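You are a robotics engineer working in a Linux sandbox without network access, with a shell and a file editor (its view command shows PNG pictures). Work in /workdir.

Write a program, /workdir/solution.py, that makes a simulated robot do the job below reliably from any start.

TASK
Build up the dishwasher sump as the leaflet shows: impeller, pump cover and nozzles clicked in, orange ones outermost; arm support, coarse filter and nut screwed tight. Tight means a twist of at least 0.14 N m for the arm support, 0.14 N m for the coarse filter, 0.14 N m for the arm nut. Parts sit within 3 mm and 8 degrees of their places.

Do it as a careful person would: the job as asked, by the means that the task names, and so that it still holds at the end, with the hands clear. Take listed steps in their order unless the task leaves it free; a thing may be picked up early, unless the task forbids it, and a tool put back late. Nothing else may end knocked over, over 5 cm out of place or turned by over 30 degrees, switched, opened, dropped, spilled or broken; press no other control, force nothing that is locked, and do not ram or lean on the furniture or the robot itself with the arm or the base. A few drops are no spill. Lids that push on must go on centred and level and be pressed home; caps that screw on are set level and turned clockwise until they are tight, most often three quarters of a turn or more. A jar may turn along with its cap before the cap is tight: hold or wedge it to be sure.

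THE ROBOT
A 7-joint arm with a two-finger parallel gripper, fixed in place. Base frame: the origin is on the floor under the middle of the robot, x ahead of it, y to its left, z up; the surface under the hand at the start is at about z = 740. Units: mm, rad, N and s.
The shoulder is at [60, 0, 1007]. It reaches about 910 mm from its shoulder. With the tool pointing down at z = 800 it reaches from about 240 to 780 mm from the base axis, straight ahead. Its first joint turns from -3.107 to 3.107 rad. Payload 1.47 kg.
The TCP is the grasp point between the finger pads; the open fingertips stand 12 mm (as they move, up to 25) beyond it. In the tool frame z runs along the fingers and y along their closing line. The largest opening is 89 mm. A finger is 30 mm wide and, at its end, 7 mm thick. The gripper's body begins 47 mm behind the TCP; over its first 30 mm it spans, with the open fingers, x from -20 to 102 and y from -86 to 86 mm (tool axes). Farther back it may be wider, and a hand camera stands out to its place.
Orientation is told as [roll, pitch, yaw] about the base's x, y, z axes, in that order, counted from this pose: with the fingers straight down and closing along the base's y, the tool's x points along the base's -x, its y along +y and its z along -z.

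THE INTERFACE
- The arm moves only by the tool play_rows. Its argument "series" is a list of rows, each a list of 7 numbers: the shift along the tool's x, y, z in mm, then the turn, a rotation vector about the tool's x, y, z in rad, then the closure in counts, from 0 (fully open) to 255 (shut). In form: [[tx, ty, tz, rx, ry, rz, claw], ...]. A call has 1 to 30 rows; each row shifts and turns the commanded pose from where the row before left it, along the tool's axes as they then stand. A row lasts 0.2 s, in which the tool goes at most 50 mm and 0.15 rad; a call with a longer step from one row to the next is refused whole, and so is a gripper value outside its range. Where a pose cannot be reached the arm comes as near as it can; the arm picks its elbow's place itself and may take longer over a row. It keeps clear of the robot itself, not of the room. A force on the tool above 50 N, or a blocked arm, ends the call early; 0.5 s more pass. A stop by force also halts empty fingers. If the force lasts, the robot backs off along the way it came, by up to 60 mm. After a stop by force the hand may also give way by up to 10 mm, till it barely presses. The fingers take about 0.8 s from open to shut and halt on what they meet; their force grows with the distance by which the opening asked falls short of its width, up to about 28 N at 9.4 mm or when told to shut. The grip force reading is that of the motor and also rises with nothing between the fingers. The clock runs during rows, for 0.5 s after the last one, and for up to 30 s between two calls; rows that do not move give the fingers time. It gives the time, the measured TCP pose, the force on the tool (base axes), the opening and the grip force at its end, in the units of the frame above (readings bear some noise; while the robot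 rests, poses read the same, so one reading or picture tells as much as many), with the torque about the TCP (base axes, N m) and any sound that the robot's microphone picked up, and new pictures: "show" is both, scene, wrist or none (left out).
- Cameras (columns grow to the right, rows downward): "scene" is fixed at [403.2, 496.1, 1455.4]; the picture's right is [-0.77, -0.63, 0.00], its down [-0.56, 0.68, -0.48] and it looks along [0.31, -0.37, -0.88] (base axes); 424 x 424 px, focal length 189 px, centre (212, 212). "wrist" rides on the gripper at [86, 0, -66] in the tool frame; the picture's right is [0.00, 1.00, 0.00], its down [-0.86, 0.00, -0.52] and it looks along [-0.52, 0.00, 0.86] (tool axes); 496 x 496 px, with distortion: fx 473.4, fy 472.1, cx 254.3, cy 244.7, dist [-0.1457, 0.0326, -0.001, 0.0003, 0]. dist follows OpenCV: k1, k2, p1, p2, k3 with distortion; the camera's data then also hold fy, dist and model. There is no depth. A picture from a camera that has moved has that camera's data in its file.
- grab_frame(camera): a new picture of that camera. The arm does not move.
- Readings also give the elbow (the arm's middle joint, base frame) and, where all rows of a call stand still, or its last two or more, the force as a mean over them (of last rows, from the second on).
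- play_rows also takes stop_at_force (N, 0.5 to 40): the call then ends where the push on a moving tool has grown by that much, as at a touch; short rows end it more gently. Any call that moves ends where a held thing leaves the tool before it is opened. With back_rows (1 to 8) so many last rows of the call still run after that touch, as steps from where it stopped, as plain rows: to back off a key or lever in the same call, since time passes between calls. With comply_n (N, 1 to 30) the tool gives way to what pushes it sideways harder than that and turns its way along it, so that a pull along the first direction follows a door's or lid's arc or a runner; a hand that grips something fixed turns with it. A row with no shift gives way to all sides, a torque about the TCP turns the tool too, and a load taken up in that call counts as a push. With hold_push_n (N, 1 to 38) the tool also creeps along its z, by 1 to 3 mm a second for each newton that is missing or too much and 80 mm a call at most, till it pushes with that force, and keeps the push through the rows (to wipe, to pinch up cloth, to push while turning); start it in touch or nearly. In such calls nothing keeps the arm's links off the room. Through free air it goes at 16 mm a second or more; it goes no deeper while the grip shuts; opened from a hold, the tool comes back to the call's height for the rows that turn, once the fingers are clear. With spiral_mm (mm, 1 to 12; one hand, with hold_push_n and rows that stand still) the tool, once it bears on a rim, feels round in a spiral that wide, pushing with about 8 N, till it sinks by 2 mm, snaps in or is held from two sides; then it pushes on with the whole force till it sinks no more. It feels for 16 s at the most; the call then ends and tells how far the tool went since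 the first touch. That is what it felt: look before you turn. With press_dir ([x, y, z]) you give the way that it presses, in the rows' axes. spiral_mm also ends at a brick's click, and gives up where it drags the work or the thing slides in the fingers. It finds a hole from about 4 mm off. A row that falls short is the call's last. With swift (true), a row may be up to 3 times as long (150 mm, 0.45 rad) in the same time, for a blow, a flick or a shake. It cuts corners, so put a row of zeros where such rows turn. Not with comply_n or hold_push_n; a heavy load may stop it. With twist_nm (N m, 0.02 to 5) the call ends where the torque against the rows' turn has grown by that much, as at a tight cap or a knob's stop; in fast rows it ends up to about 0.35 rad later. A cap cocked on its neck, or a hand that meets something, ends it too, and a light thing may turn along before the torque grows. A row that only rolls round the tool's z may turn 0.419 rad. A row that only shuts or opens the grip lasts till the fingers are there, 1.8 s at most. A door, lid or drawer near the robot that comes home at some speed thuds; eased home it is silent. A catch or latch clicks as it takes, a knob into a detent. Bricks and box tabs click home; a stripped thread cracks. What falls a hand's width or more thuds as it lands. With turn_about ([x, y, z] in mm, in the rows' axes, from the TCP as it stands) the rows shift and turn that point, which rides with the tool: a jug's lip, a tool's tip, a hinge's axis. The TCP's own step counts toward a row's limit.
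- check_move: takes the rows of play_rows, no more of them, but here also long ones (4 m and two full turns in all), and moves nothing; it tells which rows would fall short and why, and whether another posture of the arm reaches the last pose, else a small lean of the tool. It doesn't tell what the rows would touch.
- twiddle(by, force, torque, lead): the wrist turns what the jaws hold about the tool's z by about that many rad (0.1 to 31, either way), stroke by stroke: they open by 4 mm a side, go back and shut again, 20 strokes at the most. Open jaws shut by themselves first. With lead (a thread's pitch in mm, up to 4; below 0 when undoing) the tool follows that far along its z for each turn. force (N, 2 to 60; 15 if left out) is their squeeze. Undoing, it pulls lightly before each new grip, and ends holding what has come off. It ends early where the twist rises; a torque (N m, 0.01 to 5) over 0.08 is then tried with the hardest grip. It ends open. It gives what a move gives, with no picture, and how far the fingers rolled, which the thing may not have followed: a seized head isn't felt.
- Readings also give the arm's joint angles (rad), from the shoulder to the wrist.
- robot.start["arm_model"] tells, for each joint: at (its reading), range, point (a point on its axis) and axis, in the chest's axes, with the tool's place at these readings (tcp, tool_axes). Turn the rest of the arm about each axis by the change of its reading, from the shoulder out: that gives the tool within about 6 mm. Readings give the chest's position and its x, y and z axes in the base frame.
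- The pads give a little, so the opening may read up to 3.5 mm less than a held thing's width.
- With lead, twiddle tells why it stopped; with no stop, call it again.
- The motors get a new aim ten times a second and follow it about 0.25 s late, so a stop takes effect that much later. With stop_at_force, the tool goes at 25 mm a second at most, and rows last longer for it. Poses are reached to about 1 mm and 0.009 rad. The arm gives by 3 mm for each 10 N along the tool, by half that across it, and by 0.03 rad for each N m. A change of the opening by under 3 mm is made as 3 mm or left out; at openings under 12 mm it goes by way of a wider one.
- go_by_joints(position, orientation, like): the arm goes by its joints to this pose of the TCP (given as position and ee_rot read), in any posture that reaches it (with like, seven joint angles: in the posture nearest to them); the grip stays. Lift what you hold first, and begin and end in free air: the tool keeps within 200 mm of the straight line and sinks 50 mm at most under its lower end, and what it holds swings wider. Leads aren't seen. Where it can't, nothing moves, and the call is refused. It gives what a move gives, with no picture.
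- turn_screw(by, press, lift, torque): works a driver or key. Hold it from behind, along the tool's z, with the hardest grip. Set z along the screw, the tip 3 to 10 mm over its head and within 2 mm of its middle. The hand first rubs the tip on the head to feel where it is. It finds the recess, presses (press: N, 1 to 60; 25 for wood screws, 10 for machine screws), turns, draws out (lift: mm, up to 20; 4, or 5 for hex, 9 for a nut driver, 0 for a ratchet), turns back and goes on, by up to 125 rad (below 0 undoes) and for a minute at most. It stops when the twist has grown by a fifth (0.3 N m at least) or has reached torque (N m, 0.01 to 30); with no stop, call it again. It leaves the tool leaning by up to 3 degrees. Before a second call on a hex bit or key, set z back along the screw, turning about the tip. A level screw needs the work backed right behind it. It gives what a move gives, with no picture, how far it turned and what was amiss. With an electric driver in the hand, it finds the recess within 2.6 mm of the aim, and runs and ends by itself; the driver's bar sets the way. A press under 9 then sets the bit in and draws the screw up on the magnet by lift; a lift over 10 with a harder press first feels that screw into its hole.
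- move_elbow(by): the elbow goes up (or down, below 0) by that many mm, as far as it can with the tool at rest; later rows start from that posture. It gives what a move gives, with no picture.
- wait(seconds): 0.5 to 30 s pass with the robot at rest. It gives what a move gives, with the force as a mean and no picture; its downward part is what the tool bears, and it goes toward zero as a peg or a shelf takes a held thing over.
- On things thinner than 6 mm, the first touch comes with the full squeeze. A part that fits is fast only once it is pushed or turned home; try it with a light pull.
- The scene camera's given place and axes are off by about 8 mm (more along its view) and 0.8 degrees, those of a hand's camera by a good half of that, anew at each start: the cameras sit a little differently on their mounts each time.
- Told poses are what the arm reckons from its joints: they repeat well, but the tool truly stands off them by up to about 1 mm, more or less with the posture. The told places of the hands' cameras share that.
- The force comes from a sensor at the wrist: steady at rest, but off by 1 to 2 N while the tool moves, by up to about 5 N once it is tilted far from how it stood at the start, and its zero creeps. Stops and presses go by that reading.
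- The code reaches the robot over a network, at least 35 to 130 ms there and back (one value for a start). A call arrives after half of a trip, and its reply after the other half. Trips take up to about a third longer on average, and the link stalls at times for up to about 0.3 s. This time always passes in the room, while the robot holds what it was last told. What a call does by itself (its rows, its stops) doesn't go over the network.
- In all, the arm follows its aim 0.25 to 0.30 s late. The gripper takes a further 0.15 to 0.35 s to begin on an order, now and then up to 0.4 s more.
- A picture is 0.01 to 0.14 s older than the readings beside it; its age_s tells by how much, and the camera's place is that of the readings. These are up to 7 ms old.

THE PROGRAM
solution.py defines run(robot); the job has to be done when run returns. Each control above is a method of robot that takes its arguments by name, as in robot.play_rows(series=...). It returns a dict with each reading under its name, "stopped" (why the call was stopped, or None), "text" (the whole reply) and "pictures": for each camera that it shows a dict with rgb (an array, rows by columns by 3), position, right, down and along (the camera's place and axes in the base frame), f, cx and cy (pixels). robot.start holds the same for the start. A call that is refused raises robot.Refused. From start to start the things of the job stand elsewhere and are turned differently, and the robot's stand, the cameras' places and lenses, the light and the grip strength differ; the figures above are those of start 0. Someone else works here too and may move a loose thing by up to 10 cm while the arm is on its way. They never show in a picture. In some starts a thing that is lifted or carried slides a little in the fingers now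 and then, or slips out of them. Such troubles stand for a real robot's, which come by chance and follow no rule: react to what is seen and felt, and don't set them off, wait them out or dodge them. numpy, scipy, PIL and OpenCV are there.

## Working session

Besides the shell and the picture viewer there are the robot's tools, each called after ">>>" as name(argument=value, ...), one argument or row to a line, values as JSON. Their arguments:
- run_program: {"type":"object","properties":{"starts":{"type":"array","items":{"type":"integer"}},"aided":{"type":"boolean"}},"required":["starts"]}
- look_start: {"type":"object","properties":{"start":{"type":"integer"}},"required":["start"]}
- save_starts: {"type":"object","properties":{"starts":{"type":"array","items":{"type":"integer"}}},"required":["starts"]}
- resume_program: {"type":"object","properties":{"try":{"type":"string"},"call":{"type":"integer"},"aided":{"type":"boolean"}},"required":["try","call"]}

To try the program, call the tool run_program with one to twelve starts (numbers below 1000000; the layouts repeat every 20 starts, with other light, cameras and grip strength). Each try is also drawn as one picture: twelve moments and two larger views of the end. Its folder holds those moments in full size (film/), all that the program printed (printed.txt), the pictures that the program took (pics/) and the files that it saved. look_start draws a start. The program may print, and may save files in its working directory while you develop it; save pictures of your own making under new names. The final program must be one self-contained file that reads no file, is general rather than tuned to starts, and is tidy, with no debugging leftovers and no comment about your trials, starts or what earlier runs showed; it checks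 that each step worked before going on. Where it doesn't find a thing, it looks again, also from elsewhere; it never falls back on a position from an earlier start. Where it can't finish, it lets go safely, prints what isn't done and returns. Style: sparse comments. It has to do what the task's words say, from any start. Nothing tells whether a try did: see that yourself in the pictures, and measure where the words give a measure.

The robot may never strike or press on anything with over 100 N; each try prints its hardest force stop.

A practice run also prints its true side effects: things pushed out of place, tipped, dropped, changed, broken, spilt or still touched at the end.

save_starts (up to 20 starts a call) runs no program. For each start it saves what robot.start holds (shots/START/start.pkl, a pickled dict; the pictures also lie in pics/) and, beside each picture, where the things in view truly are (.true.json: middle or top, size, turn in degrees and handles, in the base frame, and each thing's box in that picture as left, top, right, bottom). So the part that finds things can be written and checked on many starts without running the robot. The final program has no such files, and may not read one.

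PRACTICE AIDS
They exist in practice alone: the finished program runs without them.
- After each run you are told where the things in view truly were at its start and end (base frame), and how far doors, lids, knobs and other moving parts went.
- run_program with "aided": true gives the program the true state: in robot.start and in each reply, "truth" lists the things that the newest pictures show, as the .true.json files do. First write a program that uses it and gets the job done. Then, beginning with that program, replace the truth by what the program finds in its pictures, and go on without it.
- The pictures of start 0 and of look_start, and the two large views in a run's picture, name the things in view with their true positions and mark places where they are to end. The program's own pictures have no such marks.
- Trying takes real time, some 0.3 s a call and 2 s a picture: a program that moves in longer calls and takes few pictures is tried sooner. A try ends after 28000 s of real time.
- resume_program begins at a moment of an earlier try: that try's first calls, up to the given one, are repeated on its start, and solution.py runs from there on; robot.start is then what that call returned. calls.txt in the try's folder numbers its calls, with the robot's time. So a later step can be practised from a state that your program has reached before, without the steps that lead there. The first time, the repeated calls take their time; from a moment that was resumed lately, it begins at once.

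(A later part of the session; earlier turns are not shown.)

```bash
cd /workdir; cut -c1-260 runs/020_start45/log.txt
```

```text
[268 590] === STEP 11 blue nozzle after call 268 cpu 0
[268 590] route blue nozzle [317.63 164.19 748.81] Hold(width=17, low=9.5, high=16, across=None) 0.0 1.8815894931102137 None
[269 591]    . play_ {'series': 1} p [536.4, 51.0, 942.4] F [ 0.4 -0.6  0.2] T [0.09, 0.05, -0.01] w 31.6   
[269 591] way 3 942.599415001455 [ 0.93  0.08 -0.85  2.05  0.08  1.04 -0.1 ]
[270 594]    . play_ {'series': 13, 'show': 'wrist'} p [318.5, 164.9, 818.6] F [ 0.7  0.  -0.4] T [0.07, 0.06, 0.0] w 31.6   
[270 594] landed [ 0.87  0.71 -0.06]
[270 594] measure #85 blue nozzle share 0.85 moved [ 0.35 -0.26  0.  ] tool [0.06 0.43 0.  ] rot [0. 0. 0.] ERR [-0.03 -0.08 -0.19] tilt 0.0/0.0 yaw 0.0/78.0
[271 596]    . play_ {'series': 1} p [318.6, 164.3, 804.7] F [ 0.4 -0.7  0.1] T [0.11, 0.06, 0.0] w 31.6   
[272 598]    . play_ {'series': 6, 'stop_at_force': 9} p [319.2, 164.7, 773.1] F [ 0.4 -0.5 -0. ] T [0.08, 0.04, 0.0] w 31.6   
[273 600]    . play_ {'series': 1} p [319.2, 164.7, 773.1] F [ 0.3 -0.6  0.1] T [0.09, 0.03, 0.0] w 16.8   
[274 600]    . play_ {'series': 1, 'show': 'wrist'} p [319.2, 164.7, 773.1] F [ 0.3 -0.6  0.1] T [0.09, 0.03, 0.0] w 16.8   
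[274 600] closed #86 blue nozzle share 0.74 moved [ 0.16 -0.17  0.  ] tool [-0.01  0.23  0.  ] rot [0. 0. 0.] ERR [ 0.38 -0.49 -1.18] tilt 0.0/1.0 yaw -0.0/78.0
[275 602]    . play_ {'series': 3} p [319.8, 165.1, 813.0] F [ 0.2 -0.4  0. ] T [0.07, 0.03, -0.01] w 16.8   
[275 602] way 3 930.8192736234405 [ 1.11 -0.29 -0.6   2.8  -0.29  0.6   0.  ]
[276 605]    . play_ {'series': 12, 'show': 'wrist'} p [530.2, 95.3, 930.3] F [ 0.7 -0.6 -0.1] T [0.06, 0.04, 0.0] w 16.8   
[276 605] landed [ 0.5   0.18 -0.52]
[276 605] still #87 blue nozzle share 0.69 moved [0.12 0.13 0.  ] tool [ 0.13 -0.11  0.  ] rot [0. 0. 0.] ERR [-0.13  0.22 -0.98] tilt 0.2/1.0 yaw -36.2/42.0
[276 605] slid #88 blue nozzle share 0.75 moved [-1.02 -0.07 -1.23] tool [-1.02 -0.08  1.23] rot [ 0.    0.11 -0.  ] ERR [-1.27  0.02 -2.21] tilt 0.1/1.0 yaw -36.2/42.0
[276 605] base #89 sump share 0.77 moved [-0.    0.36  0.  ] tool [ 0.05 -0.36  0.  ] rot [0.   0.   0.09] ERR [-0.18  0.46 -0.34] tilt 0.0/0.0 yaw -81.3/-81.0
[276 605] base #90 spray arm share 0.70 moved [ 0.32 -0.3   0.11] tool [ 0.27  0.35 -0.11] rot [-0.29  0.01 -0.29] ERR [ 0.02 -0.27 -0.32] tilt 0.1/0.0 yaw -78.6/101.0
[277 606]    . play_ {'series': 4} p [528.1, 102.9, 909.9] F [ 0.3 -0.6  0.1] T [0.11, 0.04, 0.01] w 16.8   
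[278 608]    . play_ {'series': 11, 'stop_at_force': 3} p [528.5, 103.3, 900.7] F [ 0.1 -0.5  0.5] T [0.08, 0.03, 0.0] w 16.8 STOP in row 6: the force on the tool chang  
[279 609]    . play_ {'series': 3} p [528.5, 103.4, 900.8] F [ 0.1 -0.6  0.3] T [0.09, 0.04, 0.0] w 16.8   
[279 609] contact [-0.79  8.37  2.34]
[280 612]    . play_ {'series': 9} p [528.4, 95.5, 901.2] F [-0.8  2.7  2.2] T [0.15, 0.09, -0.01] w 16.8   
[280 612] slid [-0.97  0.55  2.74]
[281 614]    . play_ {'series': 26, 'stop_at_force': 6.0} p [528.6, 95.2, 899.0] F [-0.3  2.1  0.4] T [0.22, 0.08, -0.02] w 16.8 STOP in row 8: the force on the tool chang  
[282 616]    . play_ {'series': 26, 'stop_at_force': 8.399999999999999} p [528.3, 95.5, 898.0] F [-0.8  2.5  1.4] T [0.22, 0.09, -0.02] w 16.8 STOP in row 7: the force on the tool chang  
[283 618]    . play_ {'series': 26, 'stop_at_force': 12} p [528.0, 95.1, 894.2] F [0.2 2.1 0.4] T [0.1, 0.02, 0.03] w 16.8 STOP in row 9: the force on the tool chang {'heard': 'snap'} 
[283 618] in [-1.25  0.24 -4.26]
[284 620]    . play_ {'series': 1} p [527.8, 93.6, 894.3] F [0.1 1.  0.4] T [0.03, 0.05, 0.0] w 25.5   
[285 621]    . play_ {'series': 4} p [527.8, 92.5, 939.4] F [ 0.3 -0.5 -0.1] T [0.08, 0.04, -0.01] w 25.5   
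[286 622]    . play_ {'series': 1, 'show': 'wrist'} p [527.8, 92.2, 939.2] F [ 0.3 -0.5 -0.1] T [0.08, 0.04, -0.01] w 25.5   
[286 622] base #91 spray arm share 0.68 moved [ 0.15 -0.2   0.09] tool [ 0.12  0.22 -0.09] rot [ 0.    0.02 -0.99] ERR [ 0.17 -0.47 -0.23] tilt 0.1/0.0 yaw -77.6/102.0
[286 622] seated #92 blue nozzle share 0.70 moved [-1.14 -0.47 -1.59] tool [-1.19  0.28  1.59] rot [0. 0. 0.] ERR [-0.41 -0.12 -2.31] tilt 0.3/2.0 yaw -35.0/43.0
[286 622] === STEP 12 orange nozzle after call 286 cpu 2
[286 622] route orange nozzle [451.68 383.61 748.81] Hold(width=17, low=9.5, high=16, across=None) -29.999999999999996 3.4151496918577036 [519.46 283.85 739.16]
[287 624]    . play_ {'series': 1} p [527.8, 92.3, 939.2] F [ 0.3 -0.5 -0.1] T [0.11, 0.05, -0.01] w 25.5   
[287 624] way 3 939.2993475023267 [ 0.93  0.07 -0.74  2.06  0.04  1.03  0.02]
[288 628]    . play_ {'series': 13, 'show': 'wrist'} p [483.5, 381.3, 808.2] F [ 0.4 -0.5 -0.6] T [0.09, 0.02, -0.05] w 25.5   
[288 628] landed [ 0.82 -2.31 -1.08]
[289 628]    . play_ {'series': 1} p [476.4, 384.1, 797.2] F [ 0.5 -0.5  0.2] T [0.07, 0.05, -0.04] w 25.5   
[290 631]    . play_ {'series': 6, 'stop_at_force': 9} p [460.1, 384.0, 770.0] F [ 0.2 -0.8  0.2] T [0.12, 0.01, -0.06] w 25.5   
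[291 632]    . play_ {'series': 1} p [460.1, 383.9, 770.0] F [ 0.1 -0.8  0.3] T [0.12, -0.01, -0.06] w 16.8   
[292 633]    . play_ {'series': 1, 'show': 'wrist'} p [460.1, 383.9, 770.0] F [ 0.1 -0.8  0.3] T [0.11, 0.0, -0.06] w 16.8   
[292 633] closed #93 orange nozzle share 0.00 moved [0. 0. 0.] tool [0. 0. 0.] rot [0. 0. 0.] ERR [-0.32 -0.12 -1.19] tilt 0.0/1.0 yaw -0.0/-102.0
[293 634]    . play_ {'series': 3} p [459.6, 384.7, 810.0] F [-0.2 -0.4 -0.1] T [0.05, -0.02, -0.04] w 16.8   
[293 634] way 2 805.0004679580246 [ 0.92  0.87 -0.43  1.29  0.59  1.55  0.38]
[294 636]    . play_ {'series': 5, 'show': 'wrist'} p [527.3, 287.6, 804.7] F [ 0.5 -1.1  0.2] T [0.06, 0.08, -0.05] w 16.8   
[294 636] landed [-0.06  0.85 -0.3 ]
[294 636] still #94 orange nozzle share 0.00 moved [0. 0. 0.] tool [0. 0. 0.] rot [0. 0. 0.] ERR [-0.73 -0.39 -0.43] tilt 0.4/1.0 yaw 19.8/-82.0
[294 636] slid #95 orange nozzle share 0.00 moved [0. 0. 0.] tool [0. 0. 0.] rot [0. 0. 0.] ERR [-0.73 -0.39 -0.43] tilt 0.4/1.0 yaw 19.8/-82.0
[295 637]    . play_ {'series': 1} p [527.1, 287.1, 782.1] F [ 0.3 -0.3 -0.2] T [0.04, 0.05, -0.03] w 16.8   
[296 638]    . play_ {'series': 8, 'stop_at_force': 3} p [527.1, 287.1, 769.9] F [ 0.5 -0.7  0.6] T [0.05, 0.07, -0.04] w 16.8 STOP in row 7: the force on the tool chang  
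[296 638] put down [-0.42  0.24 -0.05]
[297 640]    . play_ {'series': 1} p [527.1, 287.1, 769.9] F [ 0.5 -0.6  0.1] T [0.06, 0.09, -0.05] w 27.5   
[298 641]    . play_ {'series': 3} p [548.1, 294.6, 809.2] F [ 0.3 -0.5  0.1] T [0.07, 0.05, -0.04] w 27.5   
[298 641] route orange nozzle [519.46 283.85 748.81] Hold(width=17, low=9.5, high=16, across=None) 0.0 1.5671569493789193 None
[299 643]    . play_ {'series': 1} p [548.1, 294.7, 808.5] F [ 0.2 -0.6  0.1] T [0.1, 0.01, -0.06] w 31.6   
[299 643] way 2 818.6624095809141 [ 0.7   1.09 -0.44  0.87  0.41  1.78  0.01]
[300 645]    . play_ {'series': 7, 'show': 'wrist'} p [519.7, 283.8, 818.7] F [ 0.3 -0.7  0.1] T [0.12, 0.0, 0.0] w 31.6   
[300 645] landed [ 0.24 -0.05  0.04]
[300 645] measure #96 orange nozzle share 0.83 moved [0.43 0.09 0.  ] tool [0.41 0.17 0.  ] rot [0. 0. 0.] ERR [-0.11 -0.06 -1.19] tilt 0.0/0.0 yaw 20.0/-82.0
[301 646]    . play_ {'series': 1} p [519.9, 284.0, 805.0] F [ 0.4 -0.5  0.1] T [0.07, 0.05, 0.0] w 31.6   
[302 648]    . play_ {'series': 6, 'stop_at_force': 9} p [519.5, 284.0, 773.8] F [ 0.4 -0.3  0.1] T [0.07, 0.05, 0.01] w 31.6   
[303 650]    . play_ {'series': 1} p [519.5, 284.0, 773.8] F [ 0.4 -0.4  0.1] T [0.05, 0.06, 0.0] w 16.8   
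[304 650]    . play_ {'series': 1, 'show': 'wrist'} p [519.5, 284.0, 773.8] F [ 0.4 -0.4  0.1] T [0.04, 0.06, 0.0] w 16.8   
[304 650] closed #97 orange nozzle share 0.66 moved [ 0.18 -0.42  0.  ] tool [-0.09  0.45  0.  ] rot [0. 0. 0.] ERR [-0.06 -0.28 -1.19] tilt 0.0/1.0 yaw 20.0/-82.0
[305 652]    . play_ {'series': 3} p [519.6, 284.3, 814.0] F [ 0.4 -0.7  0. ] T [0.12, 0.06, 0.0] w 16.8   
[305 652] way 3 931.1893742259762 [ 1.04  0.49 -0.53  1.93  0.33  0.81 -0.28]
[306 654]    . play_ {'series': 10, 'show': 'wrist'} p [516.4, 138.3, 931.0] F [ 0.3 -1.2 -0.1] T [0.1, 0.02, -0.01] w 16.8   
[306 654] landed [-0.38  0.13 -0.19]
[306 654] still #98 orange nozzle share 0.67 moved [-0.33 -0.1  -0.  ] tool [-0.34 -0.04 -0.  ] rot [0. 0. 0.] ERR [-0.62  0.35 -0.99] tilt 0.2/1.0 yaw 8.6/-94.0
[306 654] slid #99 orange nozzle share 0.76 moved [-1.3  -0.58 -1.02] tool [-1.43  0.01  1.02] rot [ 0.   -0.92 -0.  ] ERR [-1.6  -0.13 -2.01] tilt 0.8/1.0 yaw 8.6/-94.0
[306 654] base #100 sump share 0.68 moved [-0.17  0.15  0.  ] tool [-0.1  -0.21 -0.  ] rot [-0.    0.    0.07] ERR [-0.35  0.61 -0.34] tilt 0.0/0.0 yaw -81.3/-81.0
[306 654] base #101 spray arm share 0.61 moved [0.06 0.16 0.04] tool [ 0.12 -0.13 -0.04] rot [0.46 0.09 0.23] ERR [-0.02 -0.17 -0.2 ] tilt 0.4/0.0 yaw -77.9/102.0
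[307 656]    . play_ {'series': 4} p [515.5, 145.9, 912.1] F [ 0.3 -0.7  0.1] T [0.1, 0.04, 0.0] w 16.8   
[308 658]    . play_ {'series': 11, 'stop_at_force': 3} p [516.0, 146.0, 899.3] F [ 0.  -0.7  0.9] T [0.09, 0.01, 0.0] w 16.8 STOP in row 7: the force on the tool chang  
[309 659]    . play_ {'series': 3} p [516.1, 146.0, 899.4] F [ 0.  -0.6  0.6] T [0.11, 0.02, 0.0] w 16.8   
[309 659] contact [-1.57  7.73 -0.96]
[310 662]    . play_ {'series': 9} p [517.6, 138.7, 899.8] F [0.1 2.  1.9] T [0.15, 0.09, 0.0] w 16.8   
[310 662] slid [-0.08  0.54 -0.56]
[311 664]    . play_ {'series': 25, 'stop_at_force': 6.0} p [517.9, 138.7, 898.2] F [0.5 1.7 2. ] T [0.15, 0.0, 0.0] w 16.8 STOP in row 6: the force on the tool chang  
[312 666]    . play_ {'series': 26, 'stop_at_force': 8.399999999999999} p [517.4, 138.7, 896.1] F [-0.8  1.2  1.1] T [0.17, 0.03, -0.02] w 16.8 STOP in row 8: the force on the tool chang  
[313 668]    . play_ {'series': 26, 'stop_at_force': 12} p [517.6, 138.4, 894.6] F [-0.6  1.5  0.3] T [0.18, 0.05, -0.05] w 16.8 STOP in row 9: the force on the tool chang {'heard': 'snap'} 
[313 668] in [-0.11  0.31 -5.75]
[314 669]    . play_ {'series': 1} p [517.2, 137.7, 894.9] F [ 0.   0.2 -0. ] T [0.09, 0.0, -0.01] w 25.5   
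[315 670]    . play_ {'series': 4} p [517.1, 136.8, 940.7] F [ 0.1 -0.6 -0.5] T [0.09, 0.02, -0.01] w 25.5   
[316 671]    . play_ {'series': 1, 'show': 'wrist'} p [517.2, 136.6, 940.6] F [ 0.1 -0.7 -0.4] T [0.11, 0.01, -0.01] w 25.5   
[316 671] base #102 spray arm share 0.69 moved [ 0.16  0.12 -0.01] tool [ 0.2  -0.05  0.01] rot [0.53 0.1  0.42] ERR [ 0.15 -0.05 -0.2 ] tilt 0.9/0.0 yaw -78.3/102.0
[316 671] seated #103 orange nozzle share 0.67 moved [-0.92 -0.33 -1.66] tool [-0.98 -0.07  1.66] rot [0. 0. 0.] ERR [0.87 0.55 0.04] tilt 1.0/2.0 yaw 8.0/-94.0
[316 671] === STEP 13 blue nozzle after call 316 cpu 5
[317 673]    . play_ {'series': 1} p [517.2, 136.6, 940.5] F [ 0.1 -0.7 -0.4] T [0.11, 0.0, -0.01] w 62.3   
[317 673] way 2 925.7044509412608 [ 0.97  0.07 -0.69  2.06  0.04  1.03 -0.14]
[318 677]    . play_ {'series': 15, 'show': 'wrist'} p [547.4, 0.1, 927.5] F [ 0.1 -0.8 -0.1] T [0.11, 0.0, -0.01] w 62.3   
[318 677] landed [ 0.06 -0.91  1.8 ]
[318 677] base #104 sump share 0.70 moved [ 0.02 -0.03  0.  ] tool [ 0.03 -0.01 -0.  ] rot [-0.   0.  -0.1] ERR [-0.33  0.58 -0.34] tilt 0.0/0.0 yaw -81.2/-81.0
[318 677] base #105 spray arm share 0.62 moved [-0.54 -0.18 -0.09] tool [0.07 0.56 0.09] rot [-0.01  1.   -0.4 ] ERR [-0.26 -0.23 -0.29] tilt 0.1/0.0 yaw -77.8/102.0
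[319 678]    . play_ {'series': 1} p [546.8, 2.7, 911.7] F [ 0.2 -0.6  0.1] T [0.09, 0.02, 0.0] w 62.3   
[320 680]    . play_ {'series': 6, 'stop_at_force': 9} p [546.4, 2.2, 880.0] F [ 0.5 -0.5  0.2] T [0.1, 0.06, 0.0] w 62.3   
[321 682]    . play_ {'series': 1} p [546.4, 2.2, 880.2] F [ 0.4 -0.5  0.3] T [0.06, 0.05, -0.01] w 48.1   
[322 688]    . play_ {'series': 30} p [546.3, 2.2, 880.2] F [ 0.1 -0.4 -0.1] T [0.08, 0.03, 0.0] w 48.1   
[323 690]    . play_ {'series': 3} p [546.3, 2.1, 880.2] F [ 0.3 -0.6 -0.1] T [0.1, 0.05, 0.0] w 48.1   
[324 691]    . play_ {'series': 1} p [546.3, 2.0, 880.2] F [ 0.3 -0.8 -0.2] T [0.1, 0.06, -0.01] w 55.7   
[325 692]    . play_ {'series': 3} p [546.2, 1.9, 925.3] F [ 0.3 -0.5 -0.1] T [0.08, 0.03, 0.0] w 55.7   
[325 692] route blue nozzle [452.84 488.67 748.81] Hold(width=17, low=9.5, high=16, across=None) 0.0 1.5691811386064916 None
[326 694]    . play_ {'series': 1} p [546.2, 1.8, 925.4] F [ 0.3 -0.6 -0.2] T [0.1, 0.04, -0.01] w 31.6   
[326 694] way 4 955.1978175273617 [ 0.48  0.11 -0.5   2.05  0.07  0.99 -1.77]
[327 699]    . play_ {'series': 21, 'show': 'wrist'} p [453.8, 489.4, 819.8] F [ 0.5 -0.2 -0.6] T [0.12, 0.06, -0.01] w 31.6   
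[327 699] landed [0.96 0.73 1.14]
[327 699] measure #106 blue nozzle share 0.86 moved [ 0.55 -0.07  0.  ] tool [0.34 0.44 0.  ] rot [0. 0. 0.] ERR [ 0.39 -0.41 -0.19] tilt 0.0/0.0 yaw 0.0/-49.0
[328 700]    . play_ {'series': 1} p [453.9, 489.3, 804.9] F [ 0.  -0.4  0.3] T [0.05, -0.01, -0.01] w 31.6   
[329 702]    . play_ {'series': 6, 'stop_at_force': 9} p [453.7, 488.4, 773.6] F [ 0.3 -0.5 -0. ] T [0.08, 0.03, 0.0] w 31.6   
[330 704]    . play_ {'series': 1} p [453.7, 488.4, 773.7] F [ 0.3 -0.5  0.2] T [0.07, 0.02, 0.0] w 16.8   
[331 704]    . play_ {'series': 1, 'show': 'wrist'} p [453.8, 488.4, 773.7] F [ 0.3 -0.5  0.2] T [0.09, 0.02, -0.01] w 16.8   
[331 704] closed #107 blue nozzle share 0.75 moved [ 0.07 -0.24  0.  ] tool [-0.12  0.22 -0.  ] rot [0. 0. 0.] ERR [-0.19  0.1  -1.19] tilt 0.0/0.0 yaw 0.0/-49.0
[332 706]    . play_ {'series': 3} p [454.1, 488.6, 813.0] F [ 0.  -0.1  0. ] T [0.02, 0.0, -0.01] w 16.8   
[332 706] way 3 931.3653748167042 [ 1.13  0.72 -0.3   1.5   0.24  0.96 -0.03]
[333 710]    . play_ {'series': 17, 'show': 'wrist'} p [536.9, 52.0, 930.1] F [ 0.2 -0.9 -0.1] T [0.09, 0.05, 0.0] w 16.8   
[333 710] landed [-1.68 -0.02 -1.27]
[333 710] still #108 blue nozzle share 0.72 moved [-0.35 -0.05 -0.  ] tool [-0.35 -0.    0.  ] rot [0. 0. 0.] ERR [-0.56 -0.06 -0.79] tilt 0.1/0.0 yaw -36.2/-86.0
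[333 710] slid #109 blue nozzle share 0.80 moved [-1.48 -0.22 -1.19] tool [-1.5  -0.    1.19] rot [ 0.   -0.27 -0.  ] ERR [-1.69 -0.24 -1.98] tilt 0.3/0.0 yaw -36.2/-86.0
[333 710] base #110 sump share 0.62 moved [0.13 0.21 0.  ] tool [ 0.15 -0.19  0.  ] rot [-0.    0.    0.04] ERR [-0.21  0.79 -0.34] tilt 0.0/0.0 yaw -81.3/-81.0
[333 710] base #111 spray arm share 0.68 moved [ 0.84 -0.22 -0.04] tool [0.79 0.35 0.05] rot [ 0.03 -0.    0.05] ERR [ 0.13 -0.42 -0.33] tilt 0.2/0.0 yaw 98.8/-81.0
[334 712]    . play_ {'series': 4} p [539.5, 59.6, 911.4] F [ 0.  -0.7  0. ] T [0.11, 0.01, -0.01] w 16.8   
[335 713]    . play_ {'series': 10, 'stop_at_force': 3} p [539.6, 59.8, 903.5] F [ 0.2 -0.7  0.7] T [0.09, 0.02, -0.01] w 16.8 STOP in row 5: the force on the tool chang  
[336 714]    . play_ {'series': 3} p [539.7, 59.8, 903.6] F [ 0.2 -0.9  0.6] T [0.11, 0.03, 0.0] w 16.8   
[336 714] contact [-0.08  7.94  4.25]
[337 717]    . play_ {'series': 9} p [540.0, 51.5, 903.8] F [0.1 1.6 2.2] T [0.17, 0.02, -0.01] w 16.8   
[337 717] slid [ 0.28 -0.28  4.45]
[338 719]    . play_ {'series': 26, 'stop_at_force': 6.0} p [539.6, 51.6, 901.4] F [-0.1  0.3  0.8] T [0.11, 0.05, -0.02] w 16.8 STOP in row 8: the force on the tool chang  
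< truncated lines 132-453 >
...  -18.47  -5.85] 0.01
[533 1145]    . play_ {'series': 2} p [532.6, 36.3, 904.9] F [-1.7 -1.8  3.9] T [0.11, 0.04, 0.01] w 0.0   
[533 1145] tighten -1.477 [  3.88 -18.52  -6.29] 0.01
[534 1146]    . play_ {'series': 2} p [533.8, 36.6, 904.7] F [-1.5 -1.6  3.8] T [0.09, -0.03, 0.01] w 0.0   
[534 1146] tighten -1.438 [  2.98 -18.87  -6.54] 0.01
[535 1147]    . play_ {'series': 2} p [536.0, 38.0, 902.8] F [-0.2 -0.8  0.1] T [0.09, -0.06, -0.01] w 0.0   
[535 1147] tighten -1.398 [  3.05 -18.08  -8.39] -0.01
[536 1148]    . play_ {'series': 2} p [537.4, 38.1, 900.1] F [-0.2 -0.6 -0.2] T [0.1, -0.04, 0.0] w 0.0   
[536 1148] tighten -1.361 [  2.4  -18.49 -11.05] 0.0
[537 1149]    . play_ {'series': 2} p [538.2, 38.2, 898.6] F [-0.9  0.5  1.6] T [0.1, -0.03, -0.02] w 0.0   
[537 1149] tighten -1.325 [  1.16 -18.74 -12.65] -0.02
[538 1150]    . play_ {'series': 2} p [539.9, 38.7, 897.7] F [-1.  -0.5  3. ] T [0.16, -0.01, -0.02] w 0.0   
[538 1150] tighten -1.288 [  0.74 -18.55 -13.59] -0.02
[539 1151]    . play_ {'series': 2} p [540.9, 38.5, 897.3] F [-2.6 -0.9  4.9] T [0.13, 0.06, 0.01] w 0.0   
[539 1151] tighten -1.248 [ -0.81 -18.99 -14.08] 0.01
[540 1152]    . play_ {'series': 2} p [543.1, 38.8, 895.8] F [-0.6 -0.8  2.6] T [0.04, -0.05, -0.01] w 0.0   
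[540 1152] tighten -1.203 [ -0.6  -18.97 -15.3 ] -0.01
[541 1153]    . play_ {'series': 2} p [544.4, 38.8, 895.8] F [-2.2 -1.8  4.7] T [0.02, 0.02, -0.02] w 0.0   
[541 1153] tighten -1.154 [ -1.65 -19.18 -15.03] -0.02
[542 1154]    . play_ {'series': 2} p [545.7, 38.9, 895.8] F [-2.9 -1.   4.8] T [0.07, 0.07, -0.04] w 0.0   
[542 1154] tighten -1.126 [ -2.46 -18.91 -15.34] -0.04
[543 1155]    . play_ {'series': 2} p [547.6, 39.1, 895.7] F [-1.8 -0.7  4.2] T [0.07, 0.0, -0.04] w 0.0   
[543 1155] tighten -1.086 [ -2.8  -18.61 -15.42] -0.04
[544 1156]    . play_ {'series': 2} p [548.5, 39.2, 895.6] F [-3.4 -0.6  4.8] T [0.03, -0.01, -0.04] w 0.0   
[544 1156] tighten -1.045 [ -3.86 -18.41 -15.37] -0.04
[545 1157]    . play_ {'series': 2} p [550.5, 39.0, 895.6] F [-2.9 -0.7  5. ] T [0.06, 0.07, -0.04] w 0.0   
[545 1157] tighten -1.009 [ -4.   -18.25 -15.58] -0.04
[546 1164]    . play_ {'series': 29, 'twist_nm': 0.12} p [574.0, -25.8, 893.2] F [ 0.5 -0.6 -0.2] T [0.11, 0.01, 0.0] w 0.0   
[546 1164] screw 1.22 [ -8.15  13.91 -17.81] 0.0
[547 1167]    . play_ {'series': 15, 'twist_nm': 0.12} p [532.8, -41.1, 892.4] F [  1.4 -11.2   0. ] T [-0.1, -0.04, -0.09] w 0.0   
[547 1167] screw 2.417 [ 12.97   4.42 -18.95] -0.09
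[548 1169]    . play_ {'series': 1} p [532.6, -42.6, 893.3] F [-0.4 -4.9  0.4] T [0.13, -0.04, 0.04] w 41.5   
[549 1170]    . play_ {'series': 1} p [532.6, -42.6, 893.3] F [-1.5 -4.4  1.6] T [0.13, -0.05, 0.03] w 41.5   
[550 1174]    . play_ {'series': 13} p [533.2, -33.8, 892.1] F [ 0.  -0.9 -0.1] T [0.14, -0.01, 0.0] w 40.9   
[551 1175]    . play_ {'series': 4} p [512.8, 22.6, 892.5] F [  1.8 -15.2  -2.1] T [-0.23, -0.09, 0.03] w 40.9   
[552 1177]    . play_ {'series': 1} p [513.8, 22.6, 893.7] F [  1.9 -15.6   0.5] T [-0.2, -0.13, 0.02] w 0.0   
[553 1178]    . play_ {'series': 29, 'twist_nm': 0.12} p [519.3, 32.7, 896.0] F [ 1.2 -2.  -1.2] T [0.03, -0.04, -0.01] w 0.0 STOP in row 3: the held thing left the tool; the commanded pose is now the measured one  
[553 1178] screw -1.63 [ 15.67   7.82 -16.57] -0.01
[554 1179]    . play_ {'series': 2} p [520.2, 32.6, 895.6] F [ 0.4 -4.6  1.6] T [0.03, 0.02, 0.02] w 0.0   
[554 1179] tighten -1.595 [ 15.53   6.07 -17.17] 0.02
[555 1180]    . play_ {'series': 2} p [521.2, 33.4, 895.5] F [-0.5 -4.4  3.5] T [0.09, 0.01, 0.04] w 0.0   
[555 1180] tighten -1.557 [ 15.7    5.28 -17.12] 0.04
[556 1181]    . play_ {'series': 2} p [522.7, 34.6, 895.3] F [-0.4 -3.9  3.4] T [0.11, 0.0, 0.04] w 0.0   
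[556 1181] tighten -1.513 [ 15.91   4.76 -17.56] 0.04
[557 1182]    . play_ {'series': 2} p [524.2, 36.5, 895.1] F [ 0.1 -3.9  3.4] T [0.11, -0.01, 0.02] w 0.0   
[557 1182] tighten -1.47 [ 16.34   4.99 -17.59] 0.02
[558 1183]    . play_ {'series': 2} p [524.7, 37.4, 895.0] F [-0.9 -2.7  3.9] T [0.18, -0.03, 0.01] w 0.0   
[558 1183] tighten -1.433 [ 15.75   4.49 -17.7 ] 0.01
[559 1184]    . play_ {'series': 2} p [526.0, 38.4, 894.8] F [-1.4 -2.5  4.1] T [0.11, -0.01, 0.03] w 0.0   
[559 1184] tighten -1.396 [ 15.86   4.19 -18.03] 0.03
[560 1185]    . play_ {'series': 2} p [527.5, 39.4, 894.4] F [-0.8 -2.1  2.6] T [0.17, -0.05, 0.01] w 0.0   
[560 1185] tighten -1.363 [ 16.11   3.89 -18.52] 0.01
[561 1187]    . play_ {'series': 2} p [529.9, 39.5, 893.2] F [-0.2 -0.9 -0.1] T [0.14, -0.04, -0.01] w 0.0   
[561 1187] tighten -1.316 [ 16.89   2.37 -19.76] -0.01
[562 1188]    . play_ {'series': 2} p [530.8, 40.4, 892.0] F [-0.1 -0.8 -0.1] T [0.12, -0.01, 0.0] w 0.0   
[562 1188] tighten -1.276 [ 16.46   2.01 -20.96] 0.0
[563 1189]    . play_ {'series': 2} p [532.9, 40.4, 890.8] F [-0.2 -0.7  0. ] T [0.1, -0.04, 0.0] w 0.0   
[563 1189] tighten -1.239 [ 17.14   0.78 -22.16] 0.0
[564 1190]    . play_ {'series': 2} p [533.7, 41.5, 889.6] F [-0.4 -0.9  0. ] T [0.15, -0.07, -0.01] w 0.0   
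[564 1190] tighten -1.201 [ 16.56   0.71 -23.28] -0.01
[565 1191]    . play_ {'series': 2} p [535.4, 41.8, 888.4] F [-0.4 -0.8  0. ] T [0.12, -0.06, -0.01] w 0.0   
[565 1191] tighten -1.161 [ 16.69  -0.12 -24.52] -0.01
[566 1192]    . play_ {'series': 2} p [536.7, 42.0, 887.2] F [ 0.1 -0.8 -0.3] T [0.13, 0.0, -0.01] w 0.0   
[566 1192] tighten -1.121 [ 16.31  -1.13 -25.63] -0.01
[567 1193]    . play_ {'series': 2} p [538.6, 42.3, 886.3] F [-0.3 -0.6 -0.1] T [0.09, -0.05, 0.0] w 0.0   
[567 1193] tighten -1.084 [ 16.63  -1.79 -26.56] 0.0
[568 1200]    . play_ {'series': 29, 'twist_nm': 0.12} p [580.5, -18.8, 885.2] F [-0.1 -0.5  0. ] T [0.08, -0.03, 0.0] w 0.0   
[568 1200] screw 1.121 [-13.63 -12.   -27.34] 0.0
[569 1203]    . play_ {'series': 16, 'twist_nm': 0.12} p [535.9, -36.8, 884.9] F [-0.4 -0.6  0.3] T [0.1, -0.05, 0.0] w 0.0   
[569 1203] screw 2.4 [-15.16   8.81 -27.63] 0.0
[570 1205]    . play_ {'series': 1} p [535.9, -36.9, 884.9] F [-0.3 -0.7  0.1] T [0.11, -0.04, 0.0] w 41.5   
[571 1206]    . play_ {'series': 1} p [535.8, -37.1, 887.2] F [-0.1 -0.6 -0.2] T [0.09, -0.02, -0.01] w 41.5   
[572 1209]    . play_ {'series': 13} p [536.0, -36.9, 887.5] F [-0.1 -0.9 -0.1] T [0.14, -0.02, 0.0] w 41.5   
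[573 1210]    . play_ {'series': 4} p [515.2, 28.5, 884.5] F [ 0.3 -1.1  0.2] T [0.08, 0.0, 0.0] w 41.5   
[574 1212]    . play_ {'series': 1} p [515.0, 27.0, 884.5] F [-0.5 -3.   0.1] T [0.01, 0.0, 0.03] w 0.0   
[575 1219]    . play_ {'series': 29, 'twist_nm': 0.12} p [586.8, 10.4, 882.0] F [-0.1 -0.8  0.2] T [0.12, -0.02, 0.0] w 0.0   
[575 1219] screw 0.414 [ 17.7    5.82 -30.21] 0.0
[576 1224]    . play_ {'series': 25, 'twist_nm': 0.12} p [537.0, -36.3, 880.7] F [-0.1 -0.8  0.1] T [0.14, -0.02, 0.0] w 0.0   
[576 1224] screw 2.349 [ -2.18 -17.64 -31.52] 0.0
[577 1226]    . play_ {'series': 1} p [537.4, -36.2, 880.5] F [-0.1 -0.6  0. ] T [0.1, -0.03, 0.0] w 40.9   
[578 1227]    . play_ {'series': 1} p [538.0, -35.5, 881.5] F [-0.2 -0.7 -0.2] T [0.1, -0.04, 0.0] w 40.9   
[579 1230]    . play_ {'series': 13} p [537.8, -35.8, 882.1] F [ 0.2 -1.1 -0.1] T [0.16, 0.02, 0.0] w 40.9   
[580 1232]    . play_ {'series': 4} p [514.8, 28.0, 879.8] F [-0.3 -0.8 -0.2] T [0.12, -0.05, -0.01] w 40.9   
[581 1233]    . play_ {'series': 1} p [515.1, 26.8, 879.9] F [ 0.8 -1.7 -0.4] T [0.02, 0.02, -0.02] w 0.0   
[582 1240]    . play_ {'series': 29, 'twist_nm': 0.12} p [587.3, 10.2, 876.7] F [-0.2 -0.4  0. ] T [0.06, -0.03, 0.0] w 0.0   
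[582 1240] screw 0.353 [-10.08  13.61 -34.68] 0.0
[583 1246]    . play_ {'series': 26, 'twist_nm': 0.12} p [536.9, -36.6, 873.8] F [ 0.  -0.5  0.4] T [0.1, 0.01, 0.0] w 0.0   
[583 1246] screw 2.313 [ 19.19   2.89 -37.61] 0.0
[584 1248]    . play_ {'series': 1} p [537.0, -36.4, 873.9] F [ 0.1 -0.6  0. ] T [0.09, -0.02, -0.01] w 40.9   
[585 1248]    . play_ {'series': 1} p [538.6, -37.5, 874.0] F [-0.1 -0.7 -0.1] T [0.1, -0.02, -0.01] w 40.9   
[586 1252]    . play_ {'series': 13} p [538.6, -37.1, 874.3] F [-0.1 -0.7  0.1] T [0.11, -0.02, 0.0] w 40.9   
[587 1253]    . play_ {'series': 4} p [514.2, 27.3, 873.8] F [ 0.1 -0.8  0.4] T [0.1, 0.0, -0.01] w 40.9   
[588 1255]    . play_ {'series': 1} p [514.7, 25.7, 874.2] F [ 0.8 -1.9  0.1] T [0.07, -0.06, -0.03] w 0.0   
[589 1261]    . play_ {'series': 29, 'twist_nm': 0.12} p [586.1, 9.1, 871.5] F [ 0.  -0.8  0. ] T [0.12, -0.01, 0.01] w 0.0   
[589 1261] screw 0.354 [ -9.5  -18.22 -40.53] 0.01
[590 1267]    . play_ {'series': 26, 'twist_nm': 0.12} p [533.8, -37.0, 868.2] F [-0.1 -0.6 -0.1] T [0.08, -0.02, 0.0] w 0.0   
[590 1267] screw 2.267 [-12.07  15.24 -43.78] 0.0
[591 1268]    . play_ {'series': 2, 'twist_nm': 0.12} p [529.4, -34.6, 866.3] F [-0.4 -0.7  0.2] T [0.11, -0.07, -0.01] w 0.0   
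[591 1268] screw 2.388 [ -9.45  17.16 -45.55] -0.01
[592 1269]    . play_ {'series': 1} p [529.5, -34.4, 866.2] F [-0.2 -0.7  0.2] T [0.11, -0.05, 0.0] w 41.5   
[593 1270]    . play_ {'series': 1} p [528.1, -34.5, 866.4] F [-0.4 -0.6  0. ] T [0.1, -0.06, 0.0] w 41.5   
[594 1273]    . play_ {'series': 13} p [528.1, -34.9, 866.0] F [-0.3 -0.6  0.3] T [0.1, -0.05, 0.0] w 41.5   
[595 1275]    . play_ {'series': 4} p [516.1, 26.8, 865.0] F [ -3.  -12.9   0.5] T [0.08, 0.0, 0.3] w 42.0   
[596 1277]    . play_ {'series': 1} p [519.3, 28.7, 866.0] F [  0.9 -10.7  -0.7] T [0.07, -0.03, -0.02] w 0.0   
[597 1278]    . play_ {'series': 29, 'twist_nm': 0.12} p [522.0, 30.4, 865.0] F [ 0.6 -2.  -0.8] T [0.11, -0.05, -0.01] w 0.0 STOP in row 3: the torque grew by the amount asked; the commanded pose is now the measured one  
[597 1278] screw -1.496 [ -7.96  16.58 -46.48] -0.01
[598 1279]    . play_ {'series': 2} p [522.6, 31.5, 863.4] F [-0.1 -1.2  0.3] T [0.09, -0.04, 0.0] w 0.0   
[598 1279] tighten -1.459 [ -7.84  17.11 -48.12] 0.0
[599 1280]    . play_ {'series': 2} p [524.2, 32.0, 862.1] F [ 0.1 -1.   0. ] T [0.14, 0.01, 0.0] w 0.0   
[599 1280] tighten -1.426 [ -6.7   16.97 -49.42] 0.0
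[600 1281]    . play_ {'series': 2} p [525.0, 33.0, 860.4] F [-0.2 -0.7 -0.3] T [0.11, -0.04, -0.01] w 0.0   
[600 1281] tighten -1.389 [ -6.42  17.37 -51.12] -0.01
[601 1282]    . play_ {'series': 2} p [526.5, 32.8, 859.3] F [-1.2 -2.   0. ] T [0.12, -0.05, 0.06] w 0.0   
[601 1282] tighten -1.353 [ -5.44  16.52 -52.2 ] 0.06
[602 1283]    . play_ {'series': 2} p [527.9, 32.5, 859.0] F [-1.6 -4.   1.7] T [0.24, -0.07, 0.09] w 0.0   
[602 1283] tighten -1.323 [ -4.59  15.79 -52.57] 0.09
[603 1284]    . play_ {'series': 2} p [529.9, 32.3, 858.7] F [-0.2 -5.5  1.2] T [0.35, -0.05, 0.09] w 0.0   
[603 1284] tighten -1.293 [ -3.18  15.12 -52.92] 0.09
[604 1285]    . play_ {'series': 2} p [529.9, 31.9, 858.7] F [-2.9 -8.1  2.5] T [0.43, -0.04, 0.3] w 0.0   
[604 1285] tighten -1.257 [ -3.71  14.2  -52.9 ] 0.3
[604 1285] in [ -3.71  14.2  -52.9 ]
[605 1287]    . play_ {'series': 1} p [532.1, 22.4, 859.0] F [ 3.5 -9.4 -1. ] T [0.1, -0.01, 0.19] w 37.1   
[606 1288]    . play_ {'series': 4} p [531.3, 34.2, 902.2] F [-0.3 -0.8 -0.2] T [0.13, -0.05, -0.01] w 38.9   
[607 1289]    . play_ {'series': 1, 'show': 'wrist'} p [531.5, 33.9, 902.1] F [-0.3 -0.8 -0. ] T [0.11, -0.05, -0.01] w 38.9   
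[607 1289] seated #145 arm nut share 0.05 moved [-0.49  0.5   0.49] tool [ 0.28 -0.66 -0.46] rot [0. 0. 0.] ERR [ 48.14 -65.87  -1.69] tilt 0.0/0.0 yaw 140.8/151.0
[607 1289] === STEP 18 end after call 607 cpu 15
[608 1290]    . play_ {'series': 2} p [531.4, 33.7, 962.4] F [ 0.  -0.4 -0.2] T [0.06, 0.01, -0.01] w 38.9   
[609 1291]    . play_ {'series': 1, 'show': 'wrist'} p [531.6, 33.7, 962.2] F [ 0.  -0.7 -0. ] T [0.12, 0.0, 0.0] w 38.9   
[609 1291] base #146 spray arm share 0.06 moved [-0.12 -0.    0.02] tool [-0.05 -0.11 -0.02] rot [1.65 2.85 2.21] ERR [ 49.03 -66.89   0.13] tilt 3.2/0.0 yaw 96.6/53.0
[609 1291] base #147 spray arm share 0.10 moved [-5.03  4.91  0.02] tool [ 2.59 -6.53  0.3 ] rot [0.5  1.17 5.96] ERR [ 44.12 -61.97   0.13] tilt 1.1/0.0 yaw 92.9/53.0
[609 1291] base #148 spray arm share 0.12 moved [ 0.1   0.03 -0.02] tool [0.06 0.08 0.02] rot [-2.49 -2.24 19.92] ERR [ 49.25 -66.85   0.09] tilt 3.6/0.0 yaw 79.0/53.0
[609 1291] TROUBLE the spray arm is not where it should be
[610 1293]    . play_ {'series': 3} p [531.3, 34.2, 1021.7] F [-0.4 -0.7 -0.5] T [0.11, -0.06, -0.01] w 38.9   
[611 1294]    . play_ {'series': 1, 'show': 'wrist'} p [531.5, 34.1, 1021.8] F [-0.3 -0.7 -0.1] T [0.1, -0.07, -0.01] w 38.9   
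[611 1294] base #149 spray arm share 0.09 moved [ 0.02  0.44 -0.07] tool [ 0.42 -0.15  0.09] rot [-1.56 -2.33  2.56] ERR [ 49.17 -66.44   0.04] tilt 2.9/0.0 yaw 96.4/53.0
[611 1294] base #150 spray arm share 0.09 moved [ 0.78 -0.67  0.01] tool [-0.32  0.98 -0.05] rot [-0.02 -0.53 -5.81] ERR [ 49.93 -67.55   0.12] tilt 0.4/0.0 yaw 104.7/53.0
[611 1294] base #151 spray arm share 0.19 moved [-0.16  0.23 -0.06] tool [ 0.15 -0.24  0.07] rot [-2.55 -2.26 20.54] ERR [ 48.99 -66.65   0.05] tilt 3.7/0.0 yaw 78.4/53.0
[611 1294] TROUBLE the spray arm is not where it should be
[612 1295]    . play_ {'series': 2} p [531.3, 34.6, 1081.8] F [-0.2 -0.7  0. ] T [0.11, -0.04, -0.01] w 38.9   
[613 1296]    . play_ {'series': 1, 'show': 'wrist'} p [531.2, 34.1, 1081.9] F [-0.3 -0.7 -0. ] T [0.07, -0.06, -0.01] w 38.9   
[613 1296] base #152 spray arm share 0.09 moved [-0.09 -0.04  0.02] tool [-0.08 -0.07 -0.02] rot [-0.03  0.04  1.02] ERR [ 49.06 -66.92   0.13] tilt 0.1/0.0 yaw 97.9/53.0
[613 1296] base #153 spray arm share 0.11 moved [ 3.05 -3.56 -0.02] tool [-2.11  4.19 -0.2 ] rot [-0.42 -0.33  4.03] ERR [ 52.2  -70.44   0.09] tilt 0.6/0.0 yaw 94.9/53.0
[613 1296] base #154 spray arm share 0.18 moved [ 0.29 -0.25  0.02] tool [-0.12  0.36 -0.04] rot [ 1.1   3.35 20.46] ERR [ 49.44 -67.13   0.13] tilt 3.0/0.0 yaw 78.4/53.0
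[613 1296] TROUBLE the spray arm is not where it should be
[614 1297]    . play_ {'series': 3} p [530.8, 34.4, 1141.3] F [ 0.  -0.6  0.1] T [0.09, -0.02, -0.01] w 38.9   
[615 1298]    . play_ {'series': 1, 'show': 'wrist'} p [530.8, 34.6, 1141.4] F [-0.1 -0.7 -0. ] T [0.11, -0.01, -0.01] w 38.9   
[615 1298] base #155 spray arm share 0.10 moved [-0.21 -0.16  0.03] tool [-0.23 -0.13 -0.03] rot [1.87 3.13 1.17] ERR [ 48.94 -67.04   0.14] tilt 3.6/0.0 yaw 97.7/53.0
[615 1298] base #156 spray arm share 0.14 moved [-5.51 -4.77  0.01] tool [-6.53 -3.25 -0.05] rot [0.27 0.85 6.07] ERR [ 43.64 -71.65   0.12] tilt 0.7/0.0 yaw 92.8/53.0
[615 1298] base #157 spray arm share 0.14 moved [-0.12 -0.06  0.01] tool [-0.1  -0.09 -0.01] rot [-0.47  0.84 20.79] ERR [ 49.03 -66.94   0.12] tilt 0.1/0.0 yaw 78.1/53.0
[615 1298] TROUBLE the spray arm is not where it should be
[616 1300]    . play_ {'series': 1} p [530.7, 34.6, 1141.4] F [-0.1 -0.7  0. ] T [0.11, -0.01, -0.01] w 88.4   
[617 1302]    . play_ {'series': 5} p [530.0, 35.4, 1221.5] F [-0.7 -0.8  0.6] T [0.09, -0.05, -0.01] w 88.4   
```

View /workdir/runs/020_start45/film.png

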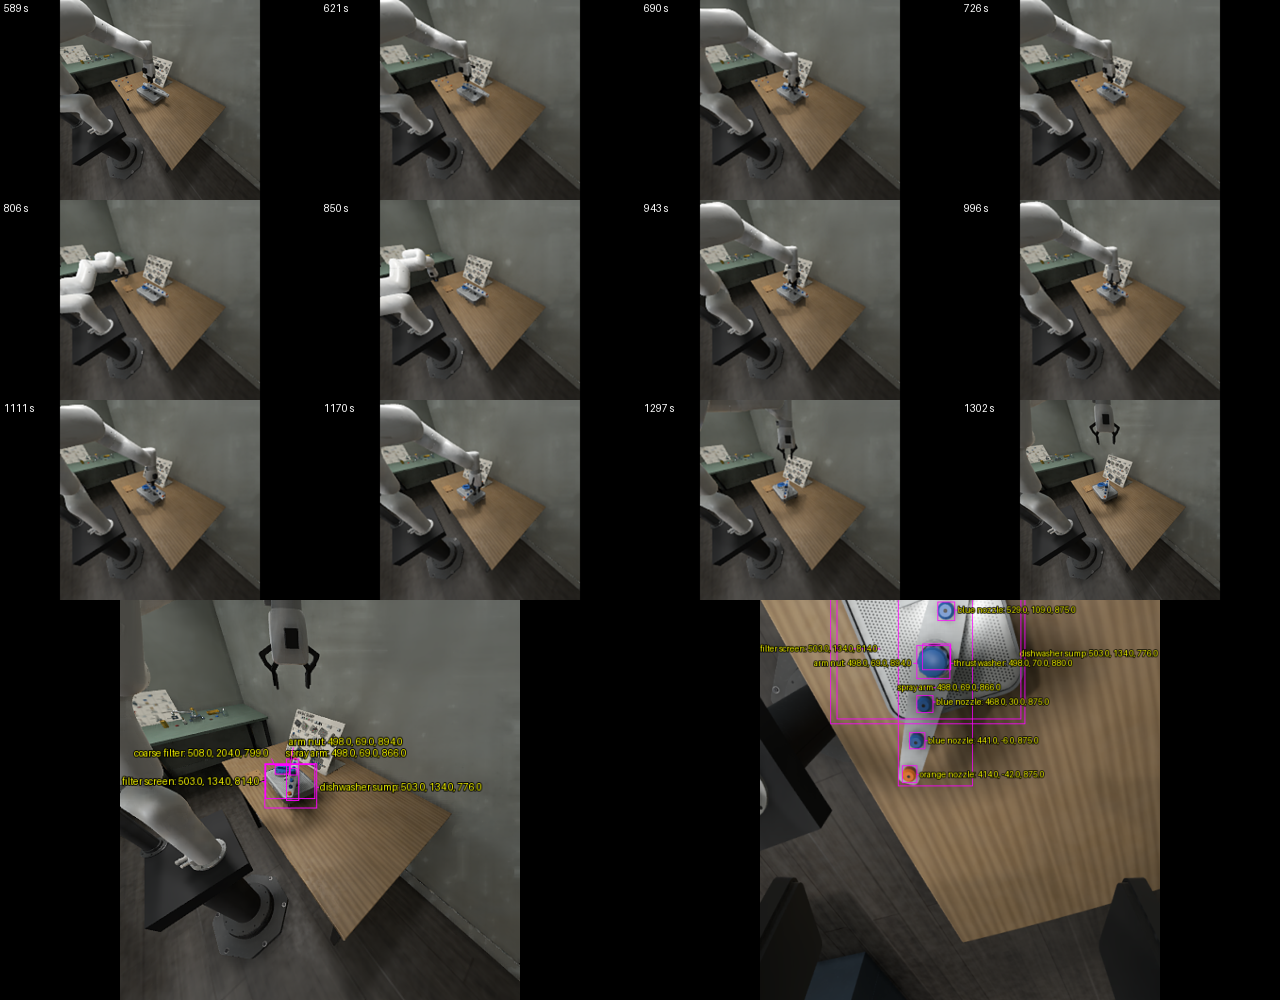

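```bash
cd /workdir; grep -n "=== STEP\|TROUBLE\|route\|seated\|\] in \|contact\|slid \[" runs/020_start45/log.txt | sed -n 12,70p | cut -c1-230
```

```text
86:[313 668] in [-0.11  0.31 -5.75]
91:[316 671] seated #103 orange nozzle share 0.67 moved [-0.92 -0.33 -1.66] tool [-0.98 -0.07  1.66] rot [0. 0. 0.] ERR [0.87 0.55 0.04] tilt 1.0/2.0 yaw 8.0/-94.0
92:[316 671] === STEP 13 blue nozzle after call 316 cpu 5
106:[325 692] route blue nozzle [452.84 488.67 748.81] Hold(width=17, low=9.5, high=16, across=None) 0.0 1.5691811386064916 None
128:[336 714] contact [-0.08  7.94  4.25]
130:[337 717] slid [ 0.28 -0.28  4.45]
134:[340 723] in [-0.74 -0.88 -0.55]
139:[343 727] seated #113 blue nozzle share 0.77 moved [-1.02  0.13 -1.61] tool [-1.   -0.27  1.6 ] rot [0. 0. 0.] ERR [-0.5   0.45 -2.15] tilt 0.2/1.0 yaw -36.4/-86.0
140:[343 727] === STEP 14 blue nozzle after call 343 cpu 7
141:[343 727] route blue nozzle [333.44 481.21 748.81] Hold(width=17, low=9.5, high=16, across=None) 0.0 1.5651265967462136 None
163:[354 748] contact [-1.17  7.6   1.89]
165:[355 751] slid [-0.36  0.11  2.09]
169:[358 757] in [-0.19  0.   -2.31]
174:[361 760] seated #121 blue nozzle share 0.73 moved [-1.13 -0.44 -1.52] tool [-1.17  0.27  1.53] rot [0. 0. 0.] ERR [-1.18  0.17 -2.34] tilt 0.3/1.0 yaw -51.2/134.0
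175:[361 760] === STEP 15 orange nozzle after call 361 cpu 9
176:[361 760] route orange nozzle [412.28 578.8  748.81] Hold(width=17, low=9.5, high=16, across=None) 0.0 1.5657804295551423 None
198:[372 782] contact [-1.51  7.81 -0.19]
200:[373 784] slid [-0.43  0.55  0.11]
204:[376 791] in [-0.21  0.48 -4.48]
209:[379 794] seated #129 orange nozzle share 0.69 moved [-1.08 -0.5  -1.2 ] tool [-1.15  0.33  1.19] rot [0. 0. 0.] ERR [-0.3  -0.54 -1.48] tilt 0.3/2.0 yaw -51.3/23.0
210:[379 794] === STEP 16 thrust washer after call 379 cpu 10
211:[379 794] route thrust washer [491.19 641.55 743.16] Hold(width=32, low=1.8, high=8, across=None) 20.0 2.7466130955631587 [379.46 503.85 739.16]
233:[391 815] route thrust washer [379.46 503.85 743.16] Hold(width=32, low=1.8, high=8, across=None) 0.0 1.6363159659785569 None
253:[401 834] contact [ 0.1  -0.24 -0.1 ]
255:[402 835] in [ 0.2  -0.24 -0.1 ]
259:[405 838] seated #139 thrust washer share 0.76 moved [-0.52  0.51 -1.57] tool [-0.73 -0.1   1.57] rot [0. 0. 0.] ERR [-0.89  0.49 -2.41] tilt 0.0/0.0 yaw -96.4/-130.0
260:[405 838] === STEP 17 arm nut after call 405 cpu 13
261:[405 838] route arm nut [345.33 637.53 746.81] Hold(width=31, low=2, high=12.3, across=None) 0.0 1.1423925604847742 None
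281:[415 860] contact [-0.16 -0.25  1.2 ]
573:[604 1285] in [ -3.71  14.2  -52.9 ]
577:[607 1289] seated #145 arm nut share 0.05 moved [-0.49  0.5   0.49] tool [ 0.28 -0.66 -0.46] rot [0. 0. 0.] ERR [ 48.14 -65.87  -1.69] tilt 0.0/0.0 yaw 140.8/151.0
578:[607 1289] === STEP 18 end after call 607 cpu 15
584:[609 1291] TROUBLE the spray arm is not where it should be
590:[611 1294] TROUBLE the spray arm is not where it should be
596:[613 1296] TROUBLE the spray arm is not where it should be
602:[615 1298] TROUBLE the spray arm is not where it should be
```

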